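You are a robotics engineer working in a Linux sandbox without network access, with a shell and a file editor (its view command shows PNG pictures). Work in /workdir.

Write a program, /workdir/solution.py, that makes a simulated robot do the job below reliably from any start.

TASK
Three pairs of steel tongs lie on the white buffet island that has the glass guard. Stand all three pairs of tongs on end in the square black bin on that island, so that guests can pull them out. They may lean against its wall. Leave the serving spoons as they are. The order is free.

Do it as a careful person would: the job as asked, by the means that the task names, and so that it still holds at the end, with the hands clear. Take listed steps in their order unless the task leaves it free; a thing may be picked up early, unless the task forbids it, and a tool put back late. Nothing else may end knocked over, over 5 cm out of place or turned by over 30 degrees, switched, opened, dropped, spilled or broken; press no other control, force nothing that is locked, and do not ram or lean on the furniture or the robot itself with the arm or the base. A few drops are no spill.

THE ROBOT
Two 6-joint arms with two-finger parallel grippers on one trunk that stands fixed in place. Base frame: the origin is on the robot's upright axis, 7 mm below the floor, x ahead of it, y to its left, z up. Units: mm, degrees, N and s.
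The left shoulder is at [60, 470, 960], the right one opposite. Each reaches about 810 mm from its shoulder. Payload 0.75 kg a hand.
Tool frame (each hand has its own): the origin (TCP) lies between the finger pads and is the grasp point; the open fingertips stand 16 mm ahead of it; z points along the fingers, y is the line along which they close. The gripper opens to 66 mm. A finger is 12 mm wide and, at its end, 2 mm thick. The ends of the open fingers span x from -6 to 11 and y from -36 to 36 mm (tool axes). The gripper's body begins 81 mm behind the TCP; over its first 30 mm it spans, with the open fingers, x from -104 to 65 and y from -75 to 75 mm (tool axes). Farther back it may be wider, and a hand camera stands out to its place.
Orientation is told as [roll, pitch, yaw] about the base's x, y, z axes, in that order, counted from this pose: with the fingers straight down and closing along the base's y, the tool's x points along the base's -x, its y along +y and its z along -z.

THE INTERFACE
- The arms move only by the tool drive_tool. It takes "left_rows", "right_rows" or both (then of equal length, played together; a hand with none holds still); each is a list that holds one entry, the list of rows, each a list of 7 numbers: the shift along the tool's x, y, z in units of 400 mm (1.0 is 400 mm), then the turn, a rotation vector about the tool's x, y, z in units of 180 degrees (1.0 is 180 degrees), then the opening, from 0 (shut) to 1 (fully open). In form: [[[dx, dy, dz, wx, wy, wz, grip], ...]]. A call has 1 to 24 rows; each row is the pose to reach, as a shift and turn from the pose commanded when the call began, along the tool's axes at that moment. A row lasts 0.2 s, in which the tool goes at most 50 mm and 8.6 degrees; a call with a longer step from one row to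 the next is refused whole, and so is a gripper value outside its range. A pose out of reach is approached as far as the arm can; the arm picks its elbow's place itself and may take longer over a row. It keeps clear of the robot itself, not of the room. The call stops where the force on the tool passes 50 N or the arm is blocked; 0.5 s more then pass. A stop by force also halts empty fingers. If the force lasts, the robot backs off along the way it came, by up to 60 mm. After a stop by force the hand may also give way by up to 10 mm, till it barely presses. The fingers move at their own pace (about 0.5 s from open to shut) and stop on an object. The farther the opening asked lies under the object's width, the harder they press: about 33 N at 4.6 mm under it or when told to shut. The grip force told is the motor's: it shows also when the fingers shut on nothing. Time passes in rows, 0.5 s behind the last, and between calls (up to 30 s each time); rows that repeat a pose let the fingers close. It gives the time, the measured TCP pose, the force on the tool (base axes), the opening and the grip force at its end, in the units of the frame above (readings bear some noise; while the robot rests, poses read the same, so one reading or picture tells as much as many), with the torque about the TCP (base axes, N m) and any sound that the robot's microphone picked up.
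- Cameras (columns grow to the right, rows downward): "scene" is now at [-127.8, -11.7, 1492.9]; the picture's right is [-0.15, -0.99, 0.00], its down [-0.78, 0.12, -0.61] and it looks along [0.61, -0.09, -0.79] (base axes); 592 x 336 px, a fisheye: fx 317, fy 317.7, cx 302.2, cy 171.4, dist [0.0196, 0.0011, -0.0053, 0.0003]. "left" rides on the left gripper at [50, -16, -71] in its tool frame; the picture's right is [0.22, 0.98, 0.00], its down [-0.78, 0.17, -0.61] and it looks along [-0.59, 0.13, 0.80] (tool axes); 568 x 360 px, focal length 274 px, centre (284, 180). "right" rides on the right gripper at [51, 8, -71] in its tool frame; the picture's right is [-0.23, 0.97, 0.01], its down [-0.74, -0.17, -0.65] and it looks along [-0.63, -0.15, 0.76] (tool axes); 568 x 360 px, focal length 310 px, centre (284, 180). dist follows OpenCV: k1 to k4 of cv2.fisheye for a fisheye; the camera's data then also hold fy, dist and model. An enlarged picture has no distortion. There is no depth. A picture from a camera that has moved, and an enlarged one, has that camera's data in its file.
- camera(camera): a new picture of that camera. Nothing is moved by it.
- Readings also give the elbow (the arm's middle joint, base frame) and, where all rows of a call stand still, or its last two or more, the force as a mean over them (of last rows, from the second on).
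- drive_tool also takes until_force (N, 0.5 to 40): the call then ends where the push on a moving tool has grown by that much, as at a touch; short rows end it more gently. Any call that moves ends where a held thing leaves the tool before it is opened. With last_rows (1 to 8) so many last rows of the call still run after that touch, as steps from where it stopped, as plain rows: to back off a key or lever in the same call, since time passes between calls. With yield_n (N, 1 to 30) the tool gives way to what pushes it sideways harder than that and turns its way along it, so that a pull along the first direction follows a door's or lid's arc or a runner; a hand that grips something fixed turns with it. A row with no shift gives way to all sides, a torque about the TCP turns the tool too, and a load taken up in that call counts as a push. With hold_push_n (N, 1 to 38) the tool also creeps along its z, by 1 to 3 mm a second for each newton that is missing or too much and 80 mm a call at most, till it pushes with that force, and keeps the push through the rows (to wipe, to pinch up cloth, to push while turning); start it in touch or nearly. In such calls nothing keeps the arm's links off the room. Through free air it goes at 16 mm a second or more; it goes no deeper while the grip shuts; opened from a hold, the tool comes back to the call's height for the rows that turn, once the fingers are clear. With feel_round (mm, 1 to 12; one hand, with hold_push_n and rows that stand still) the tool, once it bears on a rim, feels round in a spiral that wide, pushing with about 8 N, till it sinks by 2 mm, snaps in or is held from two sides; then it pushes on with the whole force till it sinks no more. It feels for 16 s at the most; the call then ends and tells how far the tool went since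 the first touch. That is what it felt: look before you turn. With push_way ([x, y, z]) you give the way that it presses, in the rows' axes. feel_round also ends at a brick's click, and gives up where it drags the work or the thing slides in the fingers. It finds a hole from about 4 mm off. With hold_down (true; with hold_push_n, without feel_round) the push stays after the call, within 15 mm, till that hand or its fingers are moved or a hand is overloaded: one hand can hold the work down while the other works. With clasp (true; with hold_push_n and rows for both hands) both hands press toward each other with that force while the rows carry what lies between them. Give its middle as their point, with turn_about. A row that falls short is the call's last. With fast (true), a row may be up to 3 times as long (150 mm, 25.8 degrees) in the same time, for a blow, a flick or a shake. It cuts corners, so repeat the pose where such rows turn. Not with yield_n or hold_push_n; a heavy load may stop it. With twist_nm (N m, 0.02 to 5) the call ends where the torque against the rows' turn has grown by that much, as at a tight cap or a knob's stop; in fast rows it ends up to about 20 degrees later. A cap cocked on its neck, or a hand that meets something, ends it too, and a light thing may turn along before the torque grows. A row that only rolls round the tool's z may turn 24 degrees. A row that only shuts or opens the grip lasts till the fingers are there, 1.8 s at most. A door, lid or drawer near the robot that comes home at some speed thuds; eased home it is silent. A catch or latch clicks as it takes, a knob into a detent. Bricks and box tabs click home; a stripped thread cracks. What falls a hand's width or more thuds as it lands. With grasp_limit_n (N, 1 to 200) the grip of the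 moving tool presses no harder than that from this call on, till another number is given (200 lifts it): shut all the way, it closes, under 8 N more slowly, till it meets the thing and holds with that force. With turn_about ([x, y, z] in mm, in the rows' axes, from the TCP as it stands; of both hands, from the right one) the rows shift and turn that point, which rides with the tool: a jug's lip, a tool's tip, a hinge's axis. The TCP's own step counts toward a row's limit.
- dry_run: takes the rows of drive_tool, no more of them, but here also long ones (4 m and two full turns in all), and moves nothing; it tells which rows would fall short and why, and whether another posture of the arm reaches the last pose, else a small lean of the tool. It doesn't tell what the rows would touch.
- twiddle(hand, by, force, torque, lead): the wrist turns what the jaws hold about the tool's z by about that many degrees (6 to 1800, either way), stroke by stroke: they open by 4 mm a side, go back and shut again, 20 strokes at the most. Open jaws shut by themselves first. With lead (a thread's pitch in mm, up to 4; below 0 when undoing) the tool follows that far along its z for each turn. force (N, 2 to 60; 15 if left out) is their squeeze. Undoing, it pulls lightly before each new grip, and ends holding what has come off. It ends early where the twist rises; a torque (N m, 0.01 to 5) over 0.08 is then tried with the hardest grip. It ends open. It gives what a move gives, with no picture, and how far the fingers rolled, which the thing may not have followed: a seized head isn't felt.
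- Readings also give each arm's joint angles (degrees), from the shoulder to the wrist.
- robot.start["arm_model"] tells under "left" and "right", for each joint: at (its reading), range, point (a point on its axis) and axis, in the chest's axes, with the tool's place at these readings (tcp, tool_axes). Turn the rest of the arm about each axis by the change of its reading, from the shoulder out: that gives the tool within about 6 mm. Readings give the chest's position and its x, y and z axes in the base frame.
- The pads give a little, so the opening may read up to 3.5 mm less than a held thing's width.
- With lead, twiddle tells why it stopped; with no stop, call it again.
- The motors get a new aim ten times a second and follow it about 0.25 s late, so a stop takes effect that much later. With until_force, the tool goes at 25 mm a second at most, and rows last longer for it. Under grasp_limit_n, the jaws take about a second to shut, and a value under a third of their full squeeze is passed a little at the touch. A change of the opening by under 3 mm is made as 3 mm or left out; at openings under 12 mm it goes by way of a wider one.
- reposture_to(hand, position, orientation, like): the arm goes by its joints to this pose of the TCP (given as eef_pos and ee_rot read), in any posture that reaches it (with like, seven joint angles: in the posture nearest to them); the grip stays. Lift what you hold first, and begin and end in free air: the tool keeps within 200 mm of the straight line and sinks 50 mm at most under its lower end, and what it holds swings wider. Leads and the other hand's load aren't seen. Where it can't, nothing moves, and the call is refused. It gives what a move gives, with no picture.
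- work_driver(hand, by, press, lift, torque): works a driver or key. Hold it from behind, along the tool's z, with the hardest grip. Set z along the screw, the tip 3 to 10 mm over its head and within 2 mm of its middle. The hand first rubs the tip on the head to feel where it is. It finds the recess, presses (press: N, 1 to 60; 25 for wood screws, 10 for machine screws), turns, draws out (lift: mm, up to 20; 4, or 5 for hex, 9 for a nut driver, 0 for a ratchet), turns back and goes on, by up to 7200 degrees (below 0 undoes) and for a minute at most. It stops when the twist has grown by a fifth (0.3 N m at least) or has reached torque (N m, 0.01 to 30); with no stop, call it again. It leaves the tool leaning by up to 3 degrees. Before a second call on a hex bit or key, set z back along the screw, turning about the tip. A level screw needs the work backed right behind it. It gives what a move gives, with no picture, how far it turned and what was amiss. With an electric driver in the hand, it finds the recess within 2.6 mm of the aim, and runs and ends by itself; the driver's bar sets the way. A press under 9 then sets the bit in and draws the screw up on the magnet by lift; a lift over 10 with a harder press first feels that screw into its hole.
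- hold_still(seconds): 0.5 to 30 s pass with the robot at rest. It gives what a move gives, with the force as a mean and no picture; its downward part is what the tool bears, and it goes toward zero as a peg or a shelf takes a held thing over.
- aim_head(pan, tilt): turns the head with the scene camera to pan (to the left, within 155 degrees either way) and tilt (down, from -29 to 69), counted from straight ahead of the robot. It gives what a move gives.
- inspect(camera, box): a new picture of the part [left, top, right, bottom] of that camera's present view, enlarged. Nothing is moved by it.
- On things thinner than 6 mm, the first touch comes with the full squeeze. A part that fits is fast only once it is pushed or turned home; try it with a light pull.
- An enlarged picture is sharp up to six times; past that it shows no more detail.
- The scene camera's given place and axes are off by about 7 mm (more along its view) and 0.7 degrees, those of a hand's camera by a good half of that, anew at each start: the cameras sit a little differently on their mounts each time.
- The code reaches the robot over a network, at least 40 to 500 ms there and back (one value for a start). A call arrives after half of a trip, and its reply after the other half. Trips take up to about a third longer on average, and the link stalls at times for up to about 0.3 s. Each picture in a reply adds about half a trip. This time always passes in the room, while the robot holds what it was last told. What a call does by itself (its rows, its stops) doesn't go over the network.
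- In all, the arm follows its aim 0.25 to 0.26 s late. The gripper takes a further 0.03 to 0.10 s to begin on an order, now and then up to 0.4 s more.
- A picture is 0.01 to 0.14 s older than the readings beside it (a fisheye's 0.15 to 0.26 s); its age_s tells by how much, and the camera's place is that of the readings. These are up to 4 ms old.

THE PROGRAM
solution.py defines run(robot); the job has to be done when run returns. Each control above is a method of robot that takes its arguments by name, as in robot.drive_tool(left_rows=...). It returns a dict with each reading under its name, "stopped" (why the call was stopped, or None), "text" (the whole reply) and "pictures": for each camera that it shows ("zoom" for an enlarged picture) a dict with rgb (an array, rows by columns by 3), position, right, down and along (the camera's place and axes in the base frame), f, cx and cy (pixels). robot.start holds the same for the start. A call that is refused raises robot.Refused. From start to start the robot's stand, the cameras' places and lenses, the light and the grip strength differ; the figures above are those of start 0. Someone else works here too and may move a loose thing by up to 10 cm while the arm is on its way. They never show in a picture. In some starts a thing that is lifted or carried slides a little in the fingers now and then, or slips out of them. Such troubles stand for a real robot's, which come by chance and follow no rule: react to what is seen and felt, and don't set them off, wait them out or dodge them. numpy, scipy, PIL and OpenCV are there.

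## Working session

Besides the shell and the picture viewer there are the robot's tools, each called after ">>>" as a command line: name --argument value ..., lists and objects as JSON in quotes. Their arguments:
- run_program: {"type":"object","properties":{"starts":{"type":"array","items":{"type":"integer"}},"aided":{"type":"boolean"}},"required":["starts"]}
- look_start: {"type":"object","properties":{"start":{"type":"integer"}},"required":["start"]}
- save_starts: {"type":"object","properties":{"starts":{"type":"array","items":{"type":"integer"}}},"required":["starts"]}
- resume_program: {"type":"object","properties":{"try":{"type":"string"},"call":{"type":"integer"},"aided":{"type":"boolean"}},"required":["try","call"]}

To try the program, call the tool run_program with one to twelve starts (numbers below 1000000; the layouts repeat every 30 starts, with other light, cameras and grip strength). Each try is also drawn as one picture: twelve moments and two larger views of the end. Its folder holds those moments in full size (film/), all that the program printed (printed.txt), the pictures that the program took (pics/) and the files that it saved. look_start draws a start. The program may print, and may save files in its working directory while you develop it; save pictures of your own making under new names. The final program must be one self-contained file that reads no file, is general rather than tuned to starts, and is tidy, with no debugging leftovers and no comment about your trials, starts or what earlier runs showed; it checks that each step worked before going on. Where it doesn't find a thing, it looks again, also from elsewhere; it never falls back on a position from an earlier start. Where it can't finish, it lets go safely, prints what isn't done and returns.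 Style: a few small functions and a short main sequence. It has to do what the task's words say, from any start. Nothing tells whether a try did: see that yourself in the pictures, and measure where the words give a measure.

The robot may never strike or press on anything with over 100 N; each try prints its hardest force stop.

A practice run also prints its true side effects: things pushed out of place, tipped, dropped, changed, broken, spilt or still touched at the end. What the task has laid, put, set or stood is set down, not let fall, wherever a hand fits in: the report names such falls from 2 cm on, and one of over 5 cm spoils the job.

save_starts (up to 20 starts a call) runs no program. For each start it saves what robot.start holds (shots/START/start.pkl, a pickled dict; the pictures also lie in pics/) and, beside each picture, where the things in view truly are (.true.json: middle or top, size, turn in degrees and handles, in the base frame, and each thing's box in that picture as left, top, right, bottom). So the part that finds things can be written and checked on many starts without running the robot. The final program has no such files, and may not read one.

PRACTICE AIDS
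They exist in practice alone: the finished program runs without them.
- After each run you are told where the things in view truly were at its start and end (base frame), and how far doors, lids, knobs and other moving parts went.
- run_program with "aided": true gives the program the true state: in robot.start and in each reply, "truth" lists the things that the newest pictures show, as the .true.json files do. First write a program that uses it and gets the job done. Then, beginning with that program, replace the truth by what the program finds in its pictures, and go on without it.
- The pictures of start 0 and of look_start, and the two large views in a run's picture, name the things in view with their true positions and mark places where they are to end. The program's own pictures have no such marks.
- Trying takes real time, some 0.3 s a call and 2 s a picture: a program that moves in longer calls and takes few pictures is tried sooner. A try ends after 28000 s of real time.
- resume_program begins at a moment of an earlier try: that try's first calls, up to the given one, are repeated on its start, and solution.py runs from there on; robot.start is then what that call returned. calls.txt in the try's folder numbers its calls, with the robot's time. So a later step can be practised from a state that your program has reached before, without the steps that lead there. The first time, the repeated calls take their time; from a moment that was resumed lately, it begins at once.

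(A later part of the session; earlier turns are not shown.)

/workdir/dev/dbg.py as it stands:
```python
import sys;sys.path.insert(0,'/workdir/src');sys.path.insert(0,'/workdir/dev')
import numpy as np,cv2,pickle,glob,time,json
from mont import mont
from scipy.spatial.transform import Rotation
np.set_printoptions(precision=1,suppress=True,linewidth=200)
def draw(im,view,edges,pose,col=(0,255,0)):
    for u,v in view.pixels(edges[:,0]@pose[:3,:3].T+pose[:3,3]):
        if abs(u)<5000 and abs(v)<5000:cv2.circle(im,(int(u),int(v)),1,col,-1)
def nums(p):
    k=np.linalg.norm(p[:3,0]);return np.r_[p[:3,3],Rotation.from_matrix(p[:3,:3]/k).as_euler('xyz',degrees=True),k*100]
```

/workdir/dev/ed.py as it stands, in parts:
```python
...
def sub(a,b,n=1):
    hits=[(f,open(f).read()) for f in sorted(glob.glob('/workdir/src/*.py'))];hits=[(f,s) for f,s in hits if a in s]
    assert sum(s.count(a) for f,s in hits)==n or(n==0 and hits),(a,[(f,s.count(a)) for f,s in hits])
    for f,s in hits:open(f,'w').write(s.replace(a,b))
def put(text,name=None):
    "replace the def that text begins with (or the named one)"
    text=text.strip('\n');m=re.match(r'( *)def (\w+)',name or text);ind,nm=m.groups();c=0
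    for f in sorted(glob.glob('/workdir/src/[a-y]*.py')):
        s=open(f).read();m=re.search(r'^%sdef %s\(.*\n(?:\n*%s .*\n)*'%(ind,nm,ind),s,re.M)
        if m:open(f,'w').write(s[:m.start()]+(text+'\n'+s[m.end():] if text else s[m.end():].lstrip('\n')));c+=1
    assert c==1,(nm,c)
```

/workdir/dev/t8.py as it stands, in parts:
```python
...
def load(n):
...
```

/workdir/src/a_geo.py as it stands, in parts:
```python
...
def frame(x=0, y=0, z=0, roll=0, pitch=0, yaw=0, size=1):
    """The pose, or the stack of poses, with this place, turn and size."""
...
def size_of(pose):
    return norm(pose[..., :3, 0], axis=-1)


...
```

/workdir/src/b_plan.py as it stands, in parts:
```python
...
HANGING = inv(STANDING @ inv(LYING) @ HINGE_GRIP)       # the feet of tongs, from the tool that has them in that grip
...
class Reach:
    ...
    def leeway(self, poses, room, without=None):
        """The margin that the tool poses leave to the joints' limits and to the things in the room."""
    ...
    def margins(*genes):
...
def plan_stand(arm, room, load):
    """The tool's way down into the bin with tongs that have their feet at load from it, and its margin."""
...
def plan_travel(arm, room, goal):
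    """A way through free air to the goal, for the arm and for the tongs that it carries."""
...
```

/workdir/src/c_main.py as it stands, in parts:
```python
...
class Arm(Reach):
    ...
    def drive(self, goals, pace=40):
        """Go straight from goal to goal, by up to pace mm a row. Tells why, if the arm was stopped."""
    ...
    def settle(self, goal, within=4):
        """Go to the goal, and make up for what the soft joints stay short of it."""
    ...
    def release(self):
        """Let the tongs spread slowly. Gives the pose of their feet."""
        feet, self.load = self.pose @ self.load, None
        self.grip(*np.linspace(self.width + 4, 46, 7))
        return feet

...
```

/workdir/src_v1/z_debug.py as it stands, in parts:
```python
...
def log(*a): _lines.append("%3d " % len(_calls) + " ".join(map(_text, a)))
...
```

```bash
cd /workdir; cat src/b_plan.py
```

```text
from a_geo import *  #DEV


def boxes(pose, blocks):
    """Blocks, as (middle, half sizes) of a thing, in the base frame."""
    return [(rigid(pose @ middle), np.multiply(halves, size_of(pose))) for middle, halves in blocks]


BIN_BLOCKS = [(frame(yaw=yaw) @ frame(out, 0, 70, pitch=3.7), (2, wide, 69))
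              for yaw, out, wide in ((0, 61, 71), (90, 71, 61), (180, 61, 71), (270, 71, 61))]
BIN_BULK = [(frame(z=70), (65, 75, 70))]
TONGS_BLOCKS = [(frame(54), (63, 20, 2)), (frame(147, 28), (30, 2, 17)), (frame(147, -28), (30, 2, 17))]
GUARD_BLOCKS = [(frame(875, 246, 335, roll=60), (600, 66, 50)), (frame(271, 860, 331, pitch=-57), (68, 600, 50)),
                (frame(865, 835, 380), (600, 600, 50))]
SHUT_EDGES = tongs_outline(STANDING, squeeze=16)
STANDING_EDGES = tongs_outline(STANDING)
# Balls (x, y, z, radius) that cover the hand: fingertips, fingers, rail, body, bracket and camera.
HAND = np.array([(3, 24, 10, 6), (3, -24, 10, 6), (2, 29, -15, 13), (2, -29, -15, 13), (0, 36, -40, 19),
                 (0, -36, -40, 19), (0, 44, -65, 22), (0, -44, -65, 22), (0, 46, -92, 28), (0, -46, -92, 28),
                 (0, 0, -100, 32), (-12, 0, -150, 38), (0, 0, -200, 38), (-50, 0, -112, 20), (-85, 0, -115, 28),
                 (56, 12, -79, 15), (56, -12, -79, 15)])
HINGE_GRIP = LYING @ frame(22, roll=180, pitch=-35) @ frame(-2, 0, -7)
HANGING = inv(STANDING @ inv(LYING) @ HINGE_GRIP)       # the feet of tongs, from the tool that has them in that grip
HELD_EDGES = tongs_outline(HANGING @ STANDING, squeeze=16)
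LIFT = frame(z=35)
SAG = 12


def clearance(points, solids):
    """How far each point is from the nearest of the solids."""
    inward = inv(np.array([middle for middle, _ in solids], np.float32))[:, :3]
    halves = np.array([halves for _, halves in solids], np.float32)[..., None]
    beyond = abs(inward[..., :3] @ points.reshape(-1, 3).T.astype(np.float32) + inward[..., 3:]) - halves
    return (norm(np.maximum(beyond, 0), axis=1) + np.minimum(beyond.max(1), 0)).min(0).reshape(points.shape[:-1])


def least(*margins):
    """A smooth minimum of the margins, of which 30 mm is ample."""
    return -6 * logsumexp(np.array(np.broadcast_arrays(30, *margins)) / -6, axis=0)


class Reach:
    """The geometry of one arm. A posture is the wrist's place and its three joint angles."""

    def __init__(self, shoulder):
        self.shoulder = shoulder

    def forearm(self, wrist):
        x, y, z = np.moveaxis(wrist - self.shoulder, -1, 0)
        span = norm([x, y, z], axis=0)
        pitch = np.arccos(np.minimum((span ** 2 + 300 ** 2 - 306 ** 2) / (600 * span), 1)) - np.arcsin(z / span)
        return frame(*np.moveaxis(wrist, -1, 0), 0, np.degrees(pitch), np.degrees(np.arctan2(y, x)))

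    def posture(self, pose):
        wrist = place(pose @ frame(z=-200))
        turn = self.forearm(wrist)[..., :3, :3].swapaxes(-1, -2) @ pose[..., :3, :3]
        roll, twist = np.arctan2(turn[..., 1, 2], -turn[..., 2, 2]), np.arctan2(turn[..., 0, 1], -turn[..., 0, 0])
        return wrist, np.degrees([roll, np.arccos(turn[..., 0, 2]), twist])

    def pose_at(self, wrist, angles):
        roll, bend, twist = angles
        return self.forearm(wrist) @ frame(roll=roll) @ frame(pitch=bend + 90) @ frame(z=200, yaw=twist)

    def leeway(self, poses, room, without=None):
        """The margin that the tool poses leave to the joints' limits and to the things in the room."""
        wrist, (roll, bend, twist) = self.posture(poses)
        span = norm(wrist - self.shoulder, axis=-1)
        joints = np.min([175 - abs(roll), 175 - abs(twist), 126 - bend, bend - 12, 605 - span, span - 220], 0)
        balls = np.concatenate([apply(poses, HAND[:, :3]), apply(self.forearm(wrist), [(-70, 0, 0), (-160, 0, 0)])], -2)
        radii = np.append(HAND[:, 3], (35, 35))
        free = clearance(balls, room.solids(without)) - radii
        above = (balls[..., 2] - radii - room.island[2, 3])[..., 4:]
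        return least(2 * joints, free.min(-1), above.min(-1) + 10)


def shares(count, gene):
    """Steps from 0 to 1 along a way, on an axis before those of the gene."""
    return np.linspace(0, 1, count).reshape((-1,) + (1,) * np.ndim(gene))


def hinge_leeway(arm, room, spot, tongs):
    grip = rigid(spot @ HINGE_GRIP)
    return arm.leeway(np.array([grip, frame(z=80) @ grip]), room, tongs).min(0)


def plan_shift(arm, setter, room, tongs):
    """How the arm can take the tongs by a paddle and lay them where the setter gets at their hinge."""
    def motion(flip, side, along, lean, x, y, turn, bow):
        paddle = frame(along, 27.8 * np.sign(side), 12)
        grip = paddle @ frame(roll=180, pitch=lean, yaw=180 * (flip > 0)) @ frame(-4, 0, -16)
        share = shares(9, x)
        swing = bow * share * (1 - share)
        spots = frame(x * share - y * swing, y * share + x * swing, yaw=turn * share)
        return spots @ paddle @ frame(z=abs(side) * (1 - share) / 6, roll=-side * (1 - share)) @ inv(paddle), grip

    def margins(*genes):
        way, grip = motion(*genes)
        way = tongs @ np.concatenate([way[:1], LIFT @ way, way[-1:]])
        points = apply(way[2:], LYING_EDGES[::9, 0])
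        free = clearance(points, room.solids(tongs)).min(-1)
        inland = apply(inv(room.island), points)[..., :2].min((-2, -1))
        leeway = arm.leeway(rigid(way @ grip), room, tongs).min(0)
        return (least(leeway, free.min(0) + 10, inland.min(0) + 30),
                least(hinge_leeway(setter, room, way[-1], tongs), free[-1], inland[-1] / 2))

    def worth(flip, side, along, lean, x, y, turn, bow):
        now, then = margins(flip, side, along, lean, x, y, turn, bow)
        effort = 2 * (flip > 0) + abs(side) / 8 + abs(lean) / 20 + np.hypot(x, y) / 100 + abs(turn) / 90
        return least(now, then) + 3 * np.minimum(now - 5, 0) - effort

    genes = evolve(worth, (-1, -40, 42, -35, -300, -300, -180, -2), (1, 40, 62, 55, 300, 300, 180, 2), 6000, 100)
    log("shift plan", arm.side, genes, np.array(margins(*genes)))  #LOG
    return (worth(*genes), *motion(*genes))


def plan_stand(arm, room, load):
    """The tool's way down into the bin with tongs that have their feet at load from it, and its margin."""
    middle = facing(place(room.bin), arm.shoulder) @ frame(size=size_of(load))
    slot, lean_wanted = [(-32, -6), (-4, -6), (26, 0)][len(room.standing)]

    def motion(yaw, x, y, lean, swing, back, top):
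        share = 1 - shares(10, x)
        return middle @ frame(yaw=yaw) @ frame(x + back * share, y, 3 + top * share, pitch=lean + swing * share)

    def margin(*genes):
        feet = motion(*genes)
        tools = feet @ inv(load)
        way = np.concatenate([tools, [frame(z=30) @ tools[-1] @ frame(z=-50)]])
        shut = clearance(apply(feet, SHUT_EDGES[::5, 0]), room.solids()).min((0, -1))
        spread = clearance(apply(feet[-1], STANDING_EDGES[::5, 0]), boxes(room.bin, BIN_BLOCKS)).min(-1)
        return least(arm.leeway(way, room).min(0), shut, spread + 5)

    def worth(yaw, x, y, lean, swing, back, top):
        astray = np.hypot(x - slot, y) / 2 + abs(lean - lean_wanted) / 2 + abs(swing) / 10 + abs(back) / 20
        safety = margin(yaw, x, y, lean, swing, back, top)
        return safety / 2 + 3 * np.minimum(safety - 5, 0) - astray + top / 8

    genes = evolve(worth, (-50, -45, -35, -14, 0, 0, 160), (50, 50, 35, 10, 35, 40, 185), 1500)
    log("stand plan", arm.side, genes, margin(*genes))  #LOG
    return motion(*genes) @ inv(load), margin(*genes)


def plan_look(arm, room, tongs, grip):
    """A pose above the grip from which the hand's camera sees the tongs."""
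    points = apply(tongs, LYING_EDGES[::7, 0])

    def pose(x, y, z, pitch):
        return frame(x, y, z) @ grip @ frame(pitch=pitch)

    def worth(x, y, z, pitch):
        camera = pose(x, y, z, pitch) @ arm.camera
        rays = apply(inv(camera), points)
        inside = (arm.field_of_view - abs(rays[..., :2] / rays[..., 2:])).min(-1)
        sight_lines = points + shares(8, rays) * (place(camera)[:, None] - points)
        unhidden = clearance(sight_lines, boxes(room.bin, BIN_BULK)).min(0) / 200
        effort = np.hypot(x, y) / 8 + abs(z - 70) / 8 + abs(pitch) / 3
        return arm.leeway(pose(x, y, z, pitch), room) + 400 * np.minimum(inside, unhidden).clip(max=0.1).mean(-1) - effort

    return pose(*evolve(worth, (-80, -80, 50, -30), (80, 80, 140, 30), 500, rounds=45))


def plan_travel(arm, room, goal):
    """A way through free air to the goal, for the arm and for the tongs that it carries."""
    (wrist, angles), (last_wrist, last_angles) = arm.posture(arm.pose), arm.posture(goal)
    first, last = np.append(wrist, angles), np.append(last_wrist, last_angles)

    def way(*bows):
        share = shares(14, bows[0])[1:]
        posture = [a + (b - a) * share + 4 * bow * share * (1 - share) for a, b, bow in zip(first, last, bows)]
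        return arm.pose_at(np.stack(posture[:3], -1), posture[3:])

    def worth(*bows):
        poses = way(*bows)
        margins = arm.leeway(poses, room)
        if arm.load is not None:
            points = apply(frame(z=-SAG) @ poses @ arm.load, SHUT_EDGES[::9, 0])
            u, v, height = np.moveaxis(apply(inv(room.island), points), -1, 0)
            free = clearance(points, room.solids()).min(-1)
            margins = least(margins, free, height.min(-1), u.mean(-1) / 3, v.mean(-1) / 3)
        return least(*margins) + margins.mean(0) - norm(bows, axis=0) / 25

    limit = np.array([200, 200, 150, 50, 50, 50])
    genes = evolve(worth, -limit, limit, 400, 40, 60)
    log("travel", genes, arm.leeway(way(*genes), room).min())  #LOG
    return way(*genes)
```

```bash
cd /workdir; sed -n 1,400p src/c_main.py
```

```text
from b_plan import *  #DEV

PAIRS = 3
COUNTER_HEIGHT = 900    # usual for a buffet: where the search for the island's height begins
FULLY_OPEN = 66
HINGE_WIDTH = 17
FINGER = [(-1, 0, 16), (9, 0, 16), (-14, 0, -55), (16, 15, -16), (24, 36, -55)]
FINGER_EDGES = outline(mirrored([[(-8.6, 33, -25.7), (-1.4, 33, 16.3), (9.1, 34, 16.3), (15.6, 47.3, -15.7)]]), 3)


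class Room:
    """What the scene camera has shown of the island, the bin and the tongs."""

    def __init__(self, robot):
        self.robot = robot
        self.offset = np.zeros(3)
        self.lying, self.standing = [], []
        self.fisheye = self.island = self.bin = None

    def aim(self, pan):
        self.robot.aim_head(pan=float(pan), tilt=38)
        self.fisheye = self.robot.camera(camera="scene")["pictures"]["scene"]

    def zoom(self, point, half):
        """An enlarged view, half pixels either way from the point."""
        picture = self.fisheye
        x, y, z = np.dot([picture["right"], picture["down"], picture["along"]], point - picture["position"])
        scale = picture["f"] * np.arctan2(np.hypot(x, y), z) / (np.hypot(x, y) + 1e-9)
        middle = np.clip([picture["cx"] + x * scale, picture["cy"] + y * scale],
                         half, np.subtract(picture["rgb"].shape[1::-1], half))
        box = [int(edge) for edge in (*(middle - half), *(middle + half))]
        view = View(self.robot.inspect(camera="scene", box=box)["pictures"]["zoom"], self.offset)
        for corners in ISLAND_FRINGES if self.island is not None else ():
            view.blank(apply(self.island, corners))
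        return view

    def find_island(self):
        """Look round for the bin, and for the corner and glass guard of the island under it."""
        self.island = None
        for pan in (-10, -30, 15, -50, 40, -75, 65, 0):
            self.aim(pan)
            view = self.zoom(np.add(self.fisheye["position"], self.fisheye["along"]), 168)
            self.bin, bin_match = find_bin(view)
            corner, corner_match = find_corner(view, self.bin)
            log("island", corner, corner_match, "bin", self.bin, bin_match)  #LOG
            show("island", view, (BIN_EDGES, self.bin), (ISLAND_EDGES, corner))  #LOG
            if min(bin_match, corner_match) > 0.45:
                self.island, self.bin[2, 3] = corner, corner[2, 3]
                return
        raise Setback("the island with the black bin wasn't found")

    def follow_bin(self, view):
        """Fit the bin anew, with what stands in it. Tells how far it has moved."""
        fits = [fit_bin(view, self.bin @ frame(yaw=yaw), (25, 25, 0, 0, 0, 8, 0.05)) for yaw in (0, 90)]
        fits.append(fit_bin(view, self.bin, (130, 130, 0, 0, 0, 45, 0), tries=60000))
        pose, match = best_of(fits)
        log("bin", pose, match, "moved", norm(place(pose - self.bin)))  #LOG
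        if match < 0.42:
            return 0
        shift, self.bin = place(pose - self.bin), pose
        self.standing = [frame(*shift) @ feet for feet in self.standing]
        return norm(shift)

    def check_bin(self):
        view = self.zoom(place(self.bin) + (0, 0, 70), 90)
        moved = self.follow_bin(view)
        show("check", view, (BIN_EDGES, self.bin))  #LOG
        if moved > 25:
            raise Setback("the bin has been moved")

    def missing(self):
        return PAIRS - len(self.standing) - len(self.lying)

    def spot_tongs(self, view):
        """Add the lying tongs in the view to those that are known."""
        for pose, edges in [(self.bin, BIN_EDGES)] + [(spot, LYING_EDGES) for spot in self.lying]:
            view.blank(apply(pose, edges[:, 0]))
        for spot, match in find_lying(view, self.island, self.bin, PAIRS - len(self.lying)):
            if match < (0.35 if self.missing() else 0.45):
                break
            self.lying.append(spot)
            del self.standing[PAIRS - len(self.lying):]

    def survey(self):
        """Look afresh where the bin stands and where tongs lie."""
        self.lying = []
        if self.standing: show("inside", self.zoom(place(self.bin) + (0, 0, 140), 30), *[(STANDING_EDGES, t) for t in self.standing])  #LOG
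        for half in (105, 140):
            view = self.zoom(place(self.island @ frame(250, 210)), half)
            self.follow_bin(view)
            self.spot_tongs(view)
            show("survey", view, (BIN_EDGES, self.bin), *[(LYING_EDGES, t) for t in self.lying], *[(STANDING_EDGES, t) for t in self.standing])  #LOG
            if not self.missing():
                return

    def correct(self, shift):
        """Move all that the scene camera has shown by what a closer look says it is off."""
        self.offset += shift
        for pose in [self.island, self.bin] + self.lying + self.standing:
            pose[:3, 3] += shift

    def solids(self, without=None):
        hinges = [spot @ LYING for spot in self.lying if spot is not without] + [feet @ STANDING for feet in self.standing]
        return sum((boxes(hinge, TONGS_BLOCKS) for hinge in hinges),
                   boxes(self.bin, BIN_BLOCKS) + boxes(self.island, GUARD_BLOCKS))


def fit_bin(view, guess, spread, tries=6000):
    """Fit the bin by its rim and its contour."""
    pixels = view.pixels(apply(guess, BIN_EDGES[:, 0])).astype(np.float32)
    hull = cv2.convexHull(pixels)
    outer = np.array([cv2.pointPolygonTest(hull, pixel, True) < 2 for pixel in pixels.tolist()])
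    return view.fit(BIN_EDGES[outer | (BIN_EDGES[:, 0, 2] > 138)], guess, spread, tries)


def find_bin(view):
    """The best fit of the bin to one of the picture's dark spots, and its match."""
    grey = np.log(view.rgb.mean(2) + 20)
    dark = cv2.blur(grey, (300, 300)) - cv2.blur(grey, (80, 80))
    fits = []
    for _ in range(3):
        spot = cv2.minMaxLoc(dark)[3]
        cv2.circle(dark, spot, 80, 0, -1)
        ray = inv(view.lens) @ [*spot, 1]
        x, y, _ = view.eye + ray * (COUNTER_HEIGHT + 70 - view.eye[2]) / ray[2]
        fits += [fit_bin(view, frame(x, y, COUNTER_HEIGHT, yaw=yaw, size=size), (60, 60, 0, 0, 0, 20, 0.1))
                 for yaw in range(0, 180, 30) for size in (0.87, 1)]
    return best_of(fits)


def find_corner(view, bin_pose):
    """The island's near corner, with x along its right edge and y along its left, and its match."""
    def pose(x, y, z, yaw):
        return frame(*place(bin_pose), yaw=yaw) @ frame(-x, -y, z)

    def worth(x, y, z, yaw):
        return view.match(ISLAND_EDGES, pose(x, y, z, yaw)) - (z / 50) ** 2

    view.blank(apply(bin_pose, BIN_EDGES[:, 0]))
    corner = pose(*evolve(worth, (50, 50, -30, -130), (700, 500, 30, 40), 150000, 200, 120))
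    return corner, view.match(ISLAND_EDGES, corner[None])[0]


def find_lying(view, island, bin_pose, count):
    """So many spots beside the bin where tongs seem to lie on the island, each with its match, the best first."""
    x, y = np.mgrid[10:620:5, 10:500:5].reshape(2, -1)
    spots, turns = island @ frame(x, y, size=size_of(bin_pose)), frame(yaw=np.arange(0, 360, 6))
    matches = np.array([view.match(LYING_EDGES[::4], spots @ turn) for turn in turns])
    turn, spot = np.unravel_index(np.argsort(-matches, axis=None)[:8000], matches.shape)
    guesses = spots[spot] @ turns[turn]
    inside = clearance(apply(guesses, LYING_EDGES[::9, 0]), boxes(bin_pose, BIN_BULK)).min(-1) < -22
    for _ in range(count):
        best = guesses[np.argsort(inside - view.match(LYING_EDGES, guesses))[:5]]
        pose, match = best_of(view.fit(LYING_EDGES, guess, (15, 8, 0, 0, 0, 7, 0.04), 1000) for guess in best)
        log("lying", inv(island) @ pose, match)  #LOG
        yield pose, match
        view.blank(apply(pose, LYING_EDGES[:, 0]))


class Arm(Reach):
    """One arm, with its gripper and its camera."""

    def __init__(self, robot, side):
        super().__init__(np.add(robot.start["chest position"], robot.start["arm_model"][side]["point"][1]))
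        self.robot, self.side = robot, side
        self.home = frame(*self.shoulder + (230, 0, 200), pitch=180)
        self.opening = FULLY_OPEN
        self.load = None    # the feet of the tongs that the tool holds by their hinge, in its frame
        self.camera_error = np.zeros(3)
        self.read(robot.start)

    def read(self, reply):
        self.pose = frame(*reply[self.side + "_eef_pos"], *reply[self.side + "_ee_rot"]) @ frame(pitch=180)
        self.width, self.force = reply[self.side + "_grip_width"], reply[self.side + "_ft_force"]

    def send(self, shifts, turns, openings=None, **options):
        openings = np.broadcast_to(openings or self.opening, len(shifts))
        rows = np.c_[shifts / 400, turns / 180, openings / FULLY_OPEN]
        try:
            reply = self.robot.drive_tool(**{self.side + "_rows": [rows.tolist()]}, **options)
        except self.robot.Refused as refusal:
            log("REFUSED", str(refusal))  #LOG
            return str(refusal)
        self.read(reply)
        if self.load is not None and self.width < HINGE_WIDTH / 2:
            raise Setback("the tongs have slipped out")
        return reply["stopped"]

    def drive(self, goals, pace=40):
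        """Go straight from goal to goal, by up to pace mm a row. Tells why, if the arm was stopped."""
        way = [self.pose]
        for goal in goals:
            shift, turn = steps(way[-1], goal)
            share = shares(int(max(norm(shift) / pace, norm(turn) / 8)) + 2, shift)[1:]
            turns = Rotation.from_rotvec(turn * share, degrees=True).as_euler("xyz", degrees=True)
            way += list(way[-1] @ frame(*(shift * share).T, *turns.T))
        for first in range(0, len(way) - 1, 22):
            stopped = self.send(*steps(way[first], np.array(way[first + 1:first + 23])))
            if stopped:
                return stopped

    def settle(self, goal, within=4):
        """Go to the goal, and make up for what the soft joints stay short of it."""
        for _ in range(6):
            shift, turn = steps(self.pose, goal)
            presses = self.force[2] > 22 and goal[2, 3] < self.pose[2, 3]
            if max(norm(shift), norm(turn)) < within or presses or self.drive([goal], 20):
                break
        log("settled", _, *steps(self.pose, goal))  #LOG

    def travel(self, room, goal):
        stopped = self.drive(plan_travel(self, room, goal))
        if stopped:
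            raise Setback(stopped)

    def lower(self, way):
        """Creep down the way till the tool bears lightly on something. Tells how far above the way's end that is."""
        for call in range(18):
            height = self.pose[2, 3]
            goal = at_height(way, height - 20)
            shift, turn = steps(self.pose, frame(z=height - goal[2, 3]) @ goal)
            share = shares(8, shift)[1:]
            stopped = self.send(shift * share, turn * share, hold_push_n=3, push_way=(-self.pose[2, :3]).tolist())
            log("creep", place(self.pose) - place(goal), height - self.pose[2, 3], self.force)  #LOG
            bears = call > 0 and height - self.pose[2, 3] < 3 and self.force[2] > 0
            if stopped or bears or self.pose[2, 3] < way[-1][2, 3] - 25:
                break
        log("lowered", place(self.pose) - place(way[-1]))  #LOG
        return self.pose[2, 3] - way[-1][2, 3]

    def grip(self, *openings):
        """Move the fingers through these openings."""
        self.opening = openings[-1]
        self.send(*np.zeros((2, len(openings) + 1, 3)), openings + openings[-1:])

    def release(self):
        """Let the tongs spread slowly. Gives the pose of their feet."""
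        feet, self.load = self.pose @ self.load, None
        self.grip(*np.linspace(self.width + 4, 46, 7))
        return feet

    def picture(self):
        return self.robot.camera(camera=self.side)["pictures"][self.side]

    def view(self):
        view = View(self.picture(), self.pose[:3, :3] @ self.camera_error)
        for finger in mirrored([np.add(FINGER, (0, self.width / 2, 0))]):
            view.blank(apply(self.pose, finger))
        return view

    def get_ready(self):
        """Go home, and learn from the fingers in its picture where the hand's camera really sits."""
        self.drive([self.home, self.home])
        picture = self.picture()
        camera = frame(*picture["position"])
        camera[:3, :3] = np.transpose([picture["right"], picture["down"], picture["along"]])
        self.camera = inv(self.pose) @ camera
        self.field_of_view = np.array([picture["cx"], picture["cy"]]) / picture["f"]
        fingers, match = View(picture).fit(FINGER_EDGES, self.pose, (12, 12, 12, 0, 0, 0, 0), pull=0.03)
        log("fingers", self.side, place(inv(self.pose) @ fingers), match)  #LOG
        if match > 0.3:
            self.camera_error = -place(inv(self.pose) @ fingers)

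    def withdraw(self, room):
        """Back off from what the fingers are round, unless that leads into something, and go home."""
        back = frame(z=30) @ self.pose @ frame(z=-50)
        if self.leeway(back, room) > min(self.leeway(self.pose, room), 5):
            self.drive([back], 15)
        self.drive(plan_travel(self, room, self.home))


def sight(arm, room, tongs, grip, skew, spread):
    """Fit the tongs in the hand's picture and correct the room by it. Gives how the hand's readings are askew."""
    view, hand = arm.view(), frame(*place(arm.pose))
    guess = hand @ skew @ inv(hand) @ tongs
    edges = view.visible(LYING_EDGES, guess)
    seen, match = view.fit(edges, guess, spread, tries=60000, pull=0.03) if len(edges) > 20 else (guess, 0)
    log("sight", inv(guess) @ seen, match, len(edges))  #LOG
    show("sight", view, (edges, seen))  #LOG
    if match < 0.42:
        raise Setback("the tongs aren't where they lay")
    skew = seen @ inv(tongs)
    skew[:3, 3] = 0
    error = place(hand @ inv(skew) @ inv(hand) @ seen @ grip) - place(tongs @ grip)
    if norm(error) > 32:
        room.correct(error / 2)
        raise Setback("the cameras disagree: the tongs may have been moved")
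    room.correct(error)
    log("offset", room.offset)  #LOG
    return skew


def hover(arm, room, tongs, grip):
    """Bring the open fingers over their place on the tongs, guided by the hand's camera."""
    look = plan_look(arm, room, tongs, rigid(tongs @ grip))
    arm.travel(room, look)
    arm.settle(look, 10)
    room.check_bin()
    skew = sight(arm, room, tongs, grip, frame(), (45, 45, 22, 7, 7, 10, 0))
    arm.settle(LIFT @ rigid(tongs @ grip), 7)
    return sight(arm, room, tongs, grip, skew, (14, 14, 12, 4, 4, 4, 0))


def shift_tongs(room, arm, tongs, way, grip):
    """Take the tongs by one paddle, and lay them down where the way ends."""
    arm.opening = 40
    hover(arm, room, tongs, way[0] @ grip)
    tools = rigid(tongs @ way @ grip)
    arm.settle(tools[0], 5)
    arm.grip(0)
    log("width", "%.1f" % arm.width)  #LOG
    if not 0.8 < arm.width < 10:
        raise Setback("the fingers missed the paddle")
    arm.settle(LIFT @ tools[0], 10)
    stopped = arm.width < 0.8 or arm.drive(LIFT @ tools[1:], 30)
    if arm.width < 0.8:
        raise Setback("the paddle has slipped out")
    arm.lower([min(tools, key=lambda tool: norm(tool - arm.pose)) if stopped else tools[-1]])
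    arm.grip(10, 30)


def take_by_hinge(room, arm, tongs):
    """Grip the tongs at their hinge end and lift them."""
    arm.opening = 58
    skew = hover(arm, room, tongs, HINGE_GRIP)
    goal = rigid(tongs @ HINGE_GRIP)
    goal[:3, :3] = skew[:3, :3] @ goal[:3, :3]
    if arm.lower([goal]) > 14:
        raise Setback("the fingers don't get down to the tongs")
    arm.grip(40, 30, 26, 22, 18, 0)
    log("width", arm.width)  #LOG
    if arm.width > HINGE_WIDTH / 2:
        arm.settle(frame(z=50) @ goal, 15)
    if arm.width < HINGE_WIDTH / 2:
        raise Setback("the fingers haven't got the tongs")
    room.lying = [other for other in room.lying if other is not tongs]
    arm.load = frame(size=size_of(tongs)) @ HANGING


def see_load(room, arm):
    """Look with the hand's camera and the head's how the tongs hang in the fingers, and where the bin is."""
    near, far = arm.view(), room.zoom(place(room.bin) + (0, 0, 175), 85)
    room.follow_bin(far)
    beyond_fingers = HELD_EDGES[norm(HELD_EDGES[:, 0], axis=1) > 32]

    def fit(guess):
        held, near_match = near.fit(HELD_EDGES, guess, (12, 3, 10, 1, 14, 2, 0), 4000, 0.03)
        seen, far_match = far.fit(far.visible(beyond_fingers, held), held, (28, 28, 28, 5, 8, 8, 0), 30000, 0.05)
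        log("   fit", inv(arm.pose) @ held, near_match, inv(held) @ seen, far_match)  #LOG
        return seen, 2 * near_match + far_match

    seen, match = best_of(map(fit, arm.pose @ frame(pitch=(0, -25, -50, -75), size=size_of(arm.load))))
    log("in hand", inv(arm.pose) @ seen, match, arm.width)  #LOG
    show("above", far, (HELD_EDGES, seen), (BIN_EDGES, room.bin), (SHUT_EDGES[:1], seen @ HANGING))  #LOG
    show("held", near, (HELD_EDGES, seen))  #LOG
    if match < 0.72:
        raise Setback("the tongs can't be made out in the hand")
    arm.load = inv(arm.pose) @ seen @ HANGING


def bring_over_bin(room, arm):
    """Carry the tongs till a look shows them over their place in the bin. Gives the tool's way down."""
    way, _ = plan_stand(arm, room, arm.load)
    for _ in range(3):
        arm.travel(room, way[0])
        arm.settle(way[0], 8)
        see_load(room, arm)
        way, margin = plan_stand(arm, room, arm.load)
        if margin < -2:
            raise Setback("the tongs don't go into the bin as they are held")
        if norm(place((way[0] - arm.pose) @ arm.load)) < 35:
            break
    arm.settle(way[0], 6)
    return way


def set_in_bin(room, arm, way):
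    """Lower the tongs to the bin's floor, going round what they meet, and let go."""
    for aside in ((0, 0, 0), (8, 10, 0), (8, -10, 0), (16, 0, 0), (0, 20, 0), (0, -20, 0)):
        beside = frame(*(way[-1] @ arm.load)[:3, :3] @ aside) @ way
        if any(aside):
            arm.settle(at_height(beside, arm.pose[2, 3] + 20), 6)
        short = arm.lower(beside)
        if short < 18:
            break
    show("down", room.zoom(place(room.bin) + (0, 0, 120), 55), (SHUT_EDGES, arm.pose @ arm.load), (BIN_EDGES[:1], room.bin))  #LOG
    if not -22 < short < 18:
        arm.drive(way[way[:, 2, 3] > arm.pose[2, 3]][::-1], 15)
        raise Setback("the tongs don't bear on the bin's floor")
    room.standing.append(arm.release())
    arm.drive([frame(z=30) @ arm.pose], 15)


def lay_back(room, arm, tongs):
    """Lay the tongs down where they lay. If they hang askew, their tips touch first and they swivel back."""
    share = 1 - shares(12, 0)
    hinge = frame(z=180 * share) @ rigid(tongs @ HINGE_GRIP) @ frame(pitch=25 * np.minimum(2 * share, 1))
    way = hinge @ frame(yaw=180 * (arm.load[0, 3] < 0))
    log("lay back", arm.load, arm.leeway(way, room))  #LOG
    arm.drive(plan_travel(arm, room, way[0]))
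```

```bash
cd /workdir; sed -n 401,800p src/c_main.py; cat src/z_debug.py; cat dev/build.py dev/ed.py dev/rep.py
```

```text
    arm.lower(way)
    arm.release()


def stand_tongs(room, arm, tongs):
    """Take the tongs by their hinge end, and stand them in the bin."""
    take_by_hinge(room, arm, tongs)
    try:
        set_in_bin(room, arm, bring_over_bin(room, arm))
    except Setback:
        feet = arm.pose @ arm.load
        if arm.width > HINGE_WIDTH / 2:
            lay_back(room, arm, tongs)
        elif norm(place(feet - room.bin)[:2]) < 55:
            room.standing.append(frame(z=room.bin[2, 3] - feet[2, 3]) @ feet)
        raise


def options(room, arms):
    """The steps that could come next, the simplest first: their worth, what to call, the arm and the rest."""
    for setter in arms:
        if plan_stand(setter, room, frame(size=size_of(room.bin)) @ HANGING)[1] < 1:
            continue
        lying = sorted(room.lying, key=lambda tongs: norm(place(tongs) - setter.shoulder))
        leeways = [hinge_leeway(setter, room, tongs, tongs) for tongs in lying]
        log("direct", np.array(leeways))  #LOG
        for tongs, leeway in zip(lying, leeways):
            yield 4 * (leeway - 3), stand_tongs, setter, tongs
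        for tongs, leeway in zip(lying, leeways):
            shifts = []
            for arm in (arm for arm in arms if norm(place(tongs) - arm.shoulder) < 820):
                worth, way, grip = plan_shift(arm, setter, room, tongs)
                if hinge_leeway(setter, room, tongs @ way[-1], tongs) > leeway + 4:
                    shifts.append((worth, shift_tongs, arm, tongs, way, grip))
            yield from sorted(shifts, key=lambda shift: -shift[0])


def next_step(room, arms):
    """The first step that has room enough, else the least cramped one."""
    best = (-45,)
    for option in options(room, arms):
        best = max(best, option, key=lambda step: step[0])
        if best[0] > 0:
            break
    if not best[1:]:
        raise Setback("they can't be reached" if room.lying else "they weren't found")
    return best[1:]


def attempt(room, step, arm, *plan):
    """Do the step. Whether it works or not, the arm ends empty and out of the way."""
    try:
        step(room, arm, *plan)
    except Setback as setback:
        log('SETBACK', str(setback))  #LOG
        arm.load = None
        arm.grip(max(arm.opening, 45))
    arm.withdraw(room)


def look_behind_bin(room, arm, yaw):
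    """Search with the hand's camera where the bin hides the island from the head."""
    hidden = place(facing(place(room.bin), room.fisheye["position"]) @ frame(-170))
    spot = facing(hidden, arm.shoulder) @ frame(yaw=yaw)
    look = plan_look(arm, room, spot, frame(z=110) @ spot @ HINGE_GRIP)
    log("search", arm.side, look, arm.leeway(look, room))  #LOG
    if arm.leeway(look, room) > 0:
        arm.opening = FULLY_OPEN
        arm.travel(room, look)
        view = arm.view()
        room.spot_tongs(view)
        show("search", view, (BIN_EDGES, room.bin), *[(LYING_EDGES, t) for t in room.lying])  #LOG


def stand_all(room, arms):
    for _ in range(18):
        room.survey()
        if len(room.standing) == PAIRS:
            return
        for yaw, arm in product((150, -150), arms):
            if not room.lying:
                attempt(room, look_behind_bin, arm, yaw)
        attempt(room, *next_step(room, arms))
    raise Setback("too many attempts have failed")


def run(robot):
    arms = [Arm(robot, side) for side in ("right", "left")]
    room = Room(robot)
    try:
        for arm in arms:
            arm.get_ready()
        room.find_island()
        stand_all(room, arms)
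    except Setback as setback:
        print(f"Not done: {PAIRS - len(room.standing)} of the {PAIRS} pairs of tongs aren't in the bin; {setback}.")


import pickle as _pickle, traceback as _traceback
_lines, _calls, _shown = [], [], [0]
def _text(a):
    if isinstance(a, str): return a
    a = np.asarray(a)
    if a.dtype.kind not in "fiu": return str(a)
    if a.shape == (4, 4):
        k = norm(a[:3, 0]); a = np.r_[a[:3, 3], Rotation.from_matrix(a[:3, :3] / k).as_euler("xyz", degrees=True), k * 100]
    if a.ndim == 0: return "%.2f" % a if abs(a) < 2 else "%.0f" % a
    return "[" + " ".join("%.0f" % (round(x) + 0.) for x in a.ravel()) + "]"
def log(*a): _lines.append("%3d " % len(_calls) + " ".join(map(_text, a)))
def show(name, view, *shapes):
    im = view.rgb.copy()
    for (edges, pose), col in zip(shapes, [(0, 255, 0), (255, 0, 0), (0, 128, 255), (255, 0, 255), (255, 255, 0)] * 2):
        for u, v in view.pixels(apply(pose, edges[:, 0])):
            if abs(u) < 5000 and abs(v) < 5000: cv2.circle(im, (int(u), int(v)), 1, col, -1)
    tag = "%03d_%s" % (len(_calls), name.replace(" ", "_"))
    cv2.putText(im, tag, (4, 22), 0, .8, (255, 255, 0), 2)
    _calls[-1][2].setdefault("shown", []).append((tag, cv2.imencode(".jpg", im)[1].tobytes(), [p.copy() for _, p in shapes], view.eye.copy()))
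class _Spy:
    def __init__(s, robot): s.r = robot; s.start = robot.start; s.Refused = robot.Refused
    def __getattr__(s, n):
        def call(**k):
            r = getattr(s.r, n)(**k); keep = dict(r)
            keep["pictures"] = {c: {**p, "rgb": cv2.imencode(".jpg", p["rgb"], [1, 95])[1].tobytes()} for c, p in r.get("pictures", {}).items()}
            _calls.append((n, k, keep))
            if n == "drive_tool":
                extra = [l for l in r["text"].split("\n") if not l.startswith(("left_", "right_", "chest", "clock", "head")) and "allow a turn" not in l]
                if extra and not ("until_force" in k and len(extra) == 1 and "push" in extra[0]): log("   !", "S" if r["stopped"] else "-", "|".join(extra)[:260].replace("the force on the tool changed by as much as was asked; the commanded pose now lies on the row's line, as far along as the tool got", "until_force"))
            return r
        return call
_run = run
def run(robot):
    try: _run(_Spy(robot))
    except Exception: log(_traceback.format_exc()); print(_traceback.format_exc()[-400:])
    open("out.txt", "w").write("\n".join(_lines) + "\n")
    _pickle.dump((robot.start, _calls), open("log.pkl", "wb"))
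import sys,glob
final='final' in sys.argv
s=''.join(open(f).read() for f in sorted(glob.glob('/workdir/src/[a-y]_*.py')))
L=[l for l in s.split('\n') if '#DEV' not in l and not(final and '#LOG' in l)]
open('/workdir/solution.py','w').write('\n'.join(L)+('' if final else open('/workdir/src/z_debug.py').read()))
import glob,re
def sub(a,b,n=1):
    hits=[(f,open(f).read()) for f in sorted(glob.glob('/workdir/src/*.py'))];hits=[(f,s) for f,s in hits if a in s]
    assert sum(s.count(a) for f,s in hits)==n or(n==0 and hits),(a,[(f,s.count(a)) for f,s in hits])
    for f,s in hits:open(f,'w').write(s.replace(a,b))
def put(text,name=None):
    "replace the def that text begins with (or the named one)"
    text=text.strip('\n');m=re.match(r'( *)def (\w+)',name or text);ind,nm=m.groups();c=0
    for f in sorted(glob.glob('/workdir/src/[a-y]*.py')):
        s=open(f).read();m=re.search(r'^%sdef %s\(.*\n(?:\n*%s .*\n)*'%(ind,nm,ind),s,re.M)
        if m:open(f,'w').write(s[:m.start()]+(text+'\n'+s[m.end():] if text else s[m.end():].lstrip('\n')));c+=1
    assert c==1,(nm,c)
# rep.py GLOB : one line for each run, and its setbacks
from dbg import *
import re
for d in sorted(glob.glob(f'/workdir/runs/{sys.argv[1]}')):
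    st,C=pickle.load(open(d+'/log.pkl','rb'));L=open(d+'/out.txt').read().split('\n')
    near=lambda r,w:[t for t in r.get('truth',[]) if t['name']==w and abs(t['centre'][0]-500)<400 and abs(t['centre'][1])<700]
    bins=[(i+1,near(r,'left peel bin')[0]['centre']) for i,(n,k,r) in enumerate(C) if near(r,'left peel bin')]
    mv=[(b[0],int(np.linalg.norm(np.subtract(a[1],b[1])))) for a,b in zip(bins,bins[1:]) if np.linalg.norm(np.subtract(a[1],b[1]))>2]
    low=lambda pat:min([float(m.group(1)) for l in L for m in [re.search(pat,l)] if m] or [9])
    print(d.split('/')[-1],len(C),'tilts',[t.get('tilt') for t in near(C[-1][2],'pastry tongs')],'bin moves',mv,'min: bin',low(r'\d bin \[.*\] (\S+)'),'sight',low(r'sight \[.*\] (\S+)'),'hand',low(r'in hand \[.*\] (\S+)'),'looks',sum('in hand' in l for l in L),'lowers',sum('lowered' in l for l in L))
    for l in L:
        m=re.search(r'in hand \[\S+ \S+ \S+ \S+ (\S+)',l);v=re.search(r'moved (\S+)$',l)
        if re.search('induced|SETBACK|REFUSED|! S|Error|lay back|search',l) or (m and abs(float(m.group(1)))>12) or (v and float(v.group(1))>8 and int(l[:3])>8 and float(l.split()[-3])>.42):print('    ',l[:130])
```

```bash
cd /workdir; ls runs | tail -20; tail -60 runs/016_start20/out.txt | cut -c1-170; cd dev; cat calls.py tr.py; python3 calls.py 016_start20 166 176
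```

```text
013_start16
013_start3
013_start4
013_start5
013_start6
013_start7
013_start8
013_start9
014_start16
014_start17
014_start18
014_start20
014_start21
014_start6
014_start7
014_start9
015_start20
015_start7
016_start20
016_start22
129 lying [165 128 0 0 0 92 90] 0.70
129 lying [291 248 0 0 0 -176 86] 0.33
129 stand plan right [2 -4 0 -1 9 0 185] 10
129 direct [20 -640]
129 travel [-4 -1 -1 6 1 1] 28
131 settled 0.00 [8 -4 0] [1 1 0]
132 bin [506 41 910 0 0 140 89] 0.53 moved 1.73
133 sight [4 4 0 -4 2 4 100] 0.80 157
133 offset [1 0 5]
134 settled 1.00 [-3 5 0] [0 -1 1]
135 sight [-1 0 -2 1 0 0 100] 0.81 109
135 offset [1 -1 3]
136 creep [1 1 24] 15 [3 6 6]
137 creep [1 -1 3] 21 [2 5 6]
138 creep [1 0 0] 3 [-2 -1 8]
139 creep [1 0 0] 0.00 [3 4 9]
139 lowered [1 0 0]
140    ! - heard: thud
140 width 16
142 settled 2 [5 3 -6] [0 1 0]
145 settled 3 [1 -1 -1] [0 0 0]
147    ! S stopped in row 5 (right hand): the held thing left the tool; the commanded pose is now the measured one
147 induced 20
148    ! - heard: thud
150 stand plan right [2 -4 0 -1 9 0 185] 10
150 travel [-4 18 10 43 -9 -4] 20
152 settled 0.00 [1 3 2] [1 0 -1]
154 bin [508 48 909 0 0 140 89] 0.73 moved 1.70
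154    fit [-1 -2 2 0 -9 0 90] 0.24 [-13 0 8 0 -7 4 100] 0.42
154    fit [2 -1 1 0 -26 -1 90] 0.37 [2 0 -4 1 -1 3 100] 0.61
154    fit [7 -2 0 1 -36 -1 90] 0.27 [-4 3 -2 1 8 2 100] 0.58
154    fit [-6 1 -4 -1 -78 1 90] 0.17 [-4 -4 10 0 0 0 100] 0.20
154 in hand [4 -2 -1 0 -27 3 90] 1.34 16
154 stand plan right [1 5 0 10 14 0 185] 12
154 travel [-8 9 -31 27 -28 7] 15
156 settled 1.00 [1 1 0] [0 0 0]
158 bin [508 48 909 0 0 140 89] 0.70 moved 0.18
158    fit [1 -1 0 0 7 -1 90] 0.24 [-28 -2 1 0 -7 1 100] 0.09
158    fit [0 -1 3 1 -24 -1 90] 0.37 [5 2 -5 2 -3 2 100] 0.50
158    fit [7 -1 1 1 -36 -1 90] 0.26 [-3 8 -4 3 7 0 100] 0.54
158    fit [-1 0 -2 -1 -72 1 90] 0.19 [12 8 -11 0 1 1 100] 0.05
158 in hand [5 1 1 2 -27 1 90] 1.23 16
158 stand plan right [-2 5 0 10 14 0 185] 12
158 settled 0.00 [0 2 -2] [1 0 3]
159 creep [5 4 -19] 35 [18 21 14]
160 creep [1 2 -9] 24 [19 20 12]
161 creep [-6 -5 24] 1.00 [-8 -9 -4]
162 creep [0 0 3] 21 [-14 -18 -10]
163 creep [0 0 2] 19 [-8 -8 -2]
164 creep [0 0 -1] 20 [4 5 8]
165 creep [0 0 -3] 20 [2 2 5]
166 creep [-1 -1 3] 12 [-4 -5 6]
167 creep [1 0 2] 0.20 [-10 -12 5]
167 lowered [1 0 2]
170 travel [-18 -20 -6 2 3 -6] 26
173 bin [507 30 909 0 0 135 89] 0.67 moved 18
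173 lying [316 283 0 0 0 -180 88] 0.84
173 lying [290 244 0 0 0 -177 86] 0.35
173 stand plan right [14 28 0 9 6 32 185] 0.48
173 stand plan left [50 33 8 5 9 40 185] -0.39
from dbg import *
st,C=pickle.load(open(f'/workdir/runs/{sys.argv[1]}/log.pkl','rb'))
for i in range(int(sys.argv[2]),int(sys.argv[3])+1):
    n,k,r=C[i-1]
    if n!='drive_tool':
        print(i,n,*[(t['name'][:8],t['centre'],t.get('tilt'),t.get('now')) for t in r.get('truth',[]) if 'tongs' in t['name'] and len(sys.argv)>4]);continue
    h='left' if 'left_rows' in k else 'right';rows=np.array(k[h+'_rows'][0]);R=Rotation.from_euler('xyz',r[h+'_ee_rot'],degrees=True).as_matrix()@np.diag([-1,1,-1])
    print(i,h[0],r['clock'],len(rows),'cmd',R@rows[-1,:3]*400,'pos',r[h+'_eef_pos'],'F',r[h+'_ft_force'],'w',r[h+'_grip_width'],np.round(r[h+'_joint angles'])[[0,1,3,4,5,6]].astype(int),(r['stopped'] or '')[:18])
# tr.py RUN : changes of the true places
from dbg import *
for run in sys.argv[1:]:
    st,C=pickle.load(open(f'/workdir/runs/{run}/log.pkl','rb'));last=None
    print(run)
    for i,(n,k,r) in enumerate(C):
        if n!='inspect':continue
        T=[(t['name'][-3:],*map(int,t['centre']),int(t.get('yaw',t.get('turn',0)) or 0),t.get('tilt')) for t in r.get('truth',[]) if t['name'] in('pastry tongs','left peel bin') and abs(t['centre'][0]-500)<400 and abs(t['centre'][1])<700]
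        if T!=last:print(i+1,*[t for t in T if not last or t not in last])
        last=T
166 r 358.1 7 cmd [ 2.9  3.  -0.1] pos [487.1, 23.9, 1060.6] F [-4.3, -4.7, 6.0] w 16.3 [49 39 40  1 63 -1] 
167 r 360.4 7 cmd [0.7 1.1 0. ] pos [488.7, 25.4, 1060.4] F [-9.7, -11.8, 5.1] w 16.3 [49 39 39  1 63  0] 
168 inspect
169 r 363.6 8 cmd [0. 0. 0.] pos [489.5, 25.0, 1039.2] F [6.0, 6.2, 6.1] w 45.9 [49 41 40  0 63  0] 
170 r 365.1 3 cmd [ 0.  0. 30.] pos [489.1, 25.0, 1067.7] F [-21.1, -24.3, -11.9] w 45.9 [49 44 28  0 72  0] 
171 r 370.2 20 cmd [-338.1 -180.3  382.4] pos [290.8, -469.7, 1151.8] F [2.4, 0.7, -10.4] w 45.9 [ -1 -21  93   1 109  -1] 
172 inspect
173 inspectTraceback (most recent call last):
  File "/workdir/dev/calls.py", line 4, in <module>
    n,k,r=C[i-1]
          ~^^^^^
IndexError: list index out of range
```

```bash
cd /workdir/dev; cat > /tmp/e1.py <<'EOF'
from ed import *
put('''
    def withdraw(self, room):
        """Back off from what the fingers are round, where there is room for it, and go home."""
        retreats = frame(z=(30, 0, 30, 0)) @ self.pose @ frame(z=(-50, -50, 0, -25))
        self.drive([retreats[self.leeway(retreats, room).clip(max=5).argmax()]], 15)
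        self.drive(plan_travel(self, room, self.home))
''')
sub('''    room.standing.append(arm.release())
    arm.drive([frame(z=30) @ arm.pose], 15)
''','''    clear = frame(z=35) @ arm.pose
    room.standing.append(arm.release())
    arm.settle(clear, 10)
''')
sub('''    for setter in arms:
        if plan_stand(setter, room, frame(size=size_of(room.bin)) @ HANGING)[1] < 1:
            continue
''','''    margins = {arm: plan_stand(arm, room, frame(size=size_of(room.bin)) @ HANGING)[1] for arm in arms}
    for setter in (arm for arm in arms if margins[arm] >= min(1, max(margins.values()))):
''')
sub("[(-32, -6), (-4, -6), (26, 0)]","[(-32, -4), (-4, -3), (26, 0)]")
sub("if margin < -2:","if margin < -3:")
EOF
PYTHONPATH=. python3 /tmp/e1.py && python3 build.py && python3 -c "
import sys; sys.path.insert(0,'/workdir'); import solution" && cat > /tmp/sink.py <<'EOF'
from dbg import *
out=[]
for d in sorted(glob.glob('/workdir/runs/01[346]_*')):
    st,C=pickle.load(open(d+'/log.pkl','rb'));last=None;o=[]
    for n,k,r in C:
        if n!='drive_tool':continue
        h='left' if 'left_rows' in k else 'right';rows=np.array(k[h+'_rows'][0])
        if last and len(rows)==8 and abs(rows[:,:6]).max()==0 and rows[-1,6]>.6:o.append(round(r[h+'_eef_pos'][2]-last[h+'_eef_pos'][2]))
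        last=r
    print(d[-11:],o,end=' | ')
EOF
PYTHONPATH=. python3 /tmp/sink.py
```

```text
Traceback (most recent call last):
  File "/tmp/sink.py", line 1, in <module>
    from dbg import *
  File "/workdir/dev/dbg.py", line 2, in <module>
    import numpy as np,cv2,pickle,glob,time,json
ModuleNotFoundError: No module named 'cv2'
```

```bash
cd /workdir/dev; echo $PYTHONPATH; python3 - < /tmp/sink.py; grep -c induce ../solution.py
```

```text
013_start10 [-22, -10, -7] | 013_start11 [-12, -5, -10] | 013_start12 [-15, 0, 1] | 013_start15 [-8, -17, -17] | 013_start16 [0, -13, -4] | /013_start3 [-24, -8, -6] | /013_start4 [-9, -6, -12] | /013_start5 [-6, -12, -16] | /013_start6 [-11, -8, -13] | /013_start7 [] | /013_start8 [0, 0, 0] | /013_start9 [-18, -15, -11] | 014_start16 [-17, -14, -11] | 014_start17 [0, 0, 0] | 014_start18 [0, 0, 0] | 014_start20 [6] | 014_start21 [-25, -18, 0] | /014_start6 [-8] | /014_start7 [-8, -6, -7] | /014_start9 [-15, 0, -1] | 016_start20 [1, -7, -21] | 016_start22 [0, -11, -1] | 0
```

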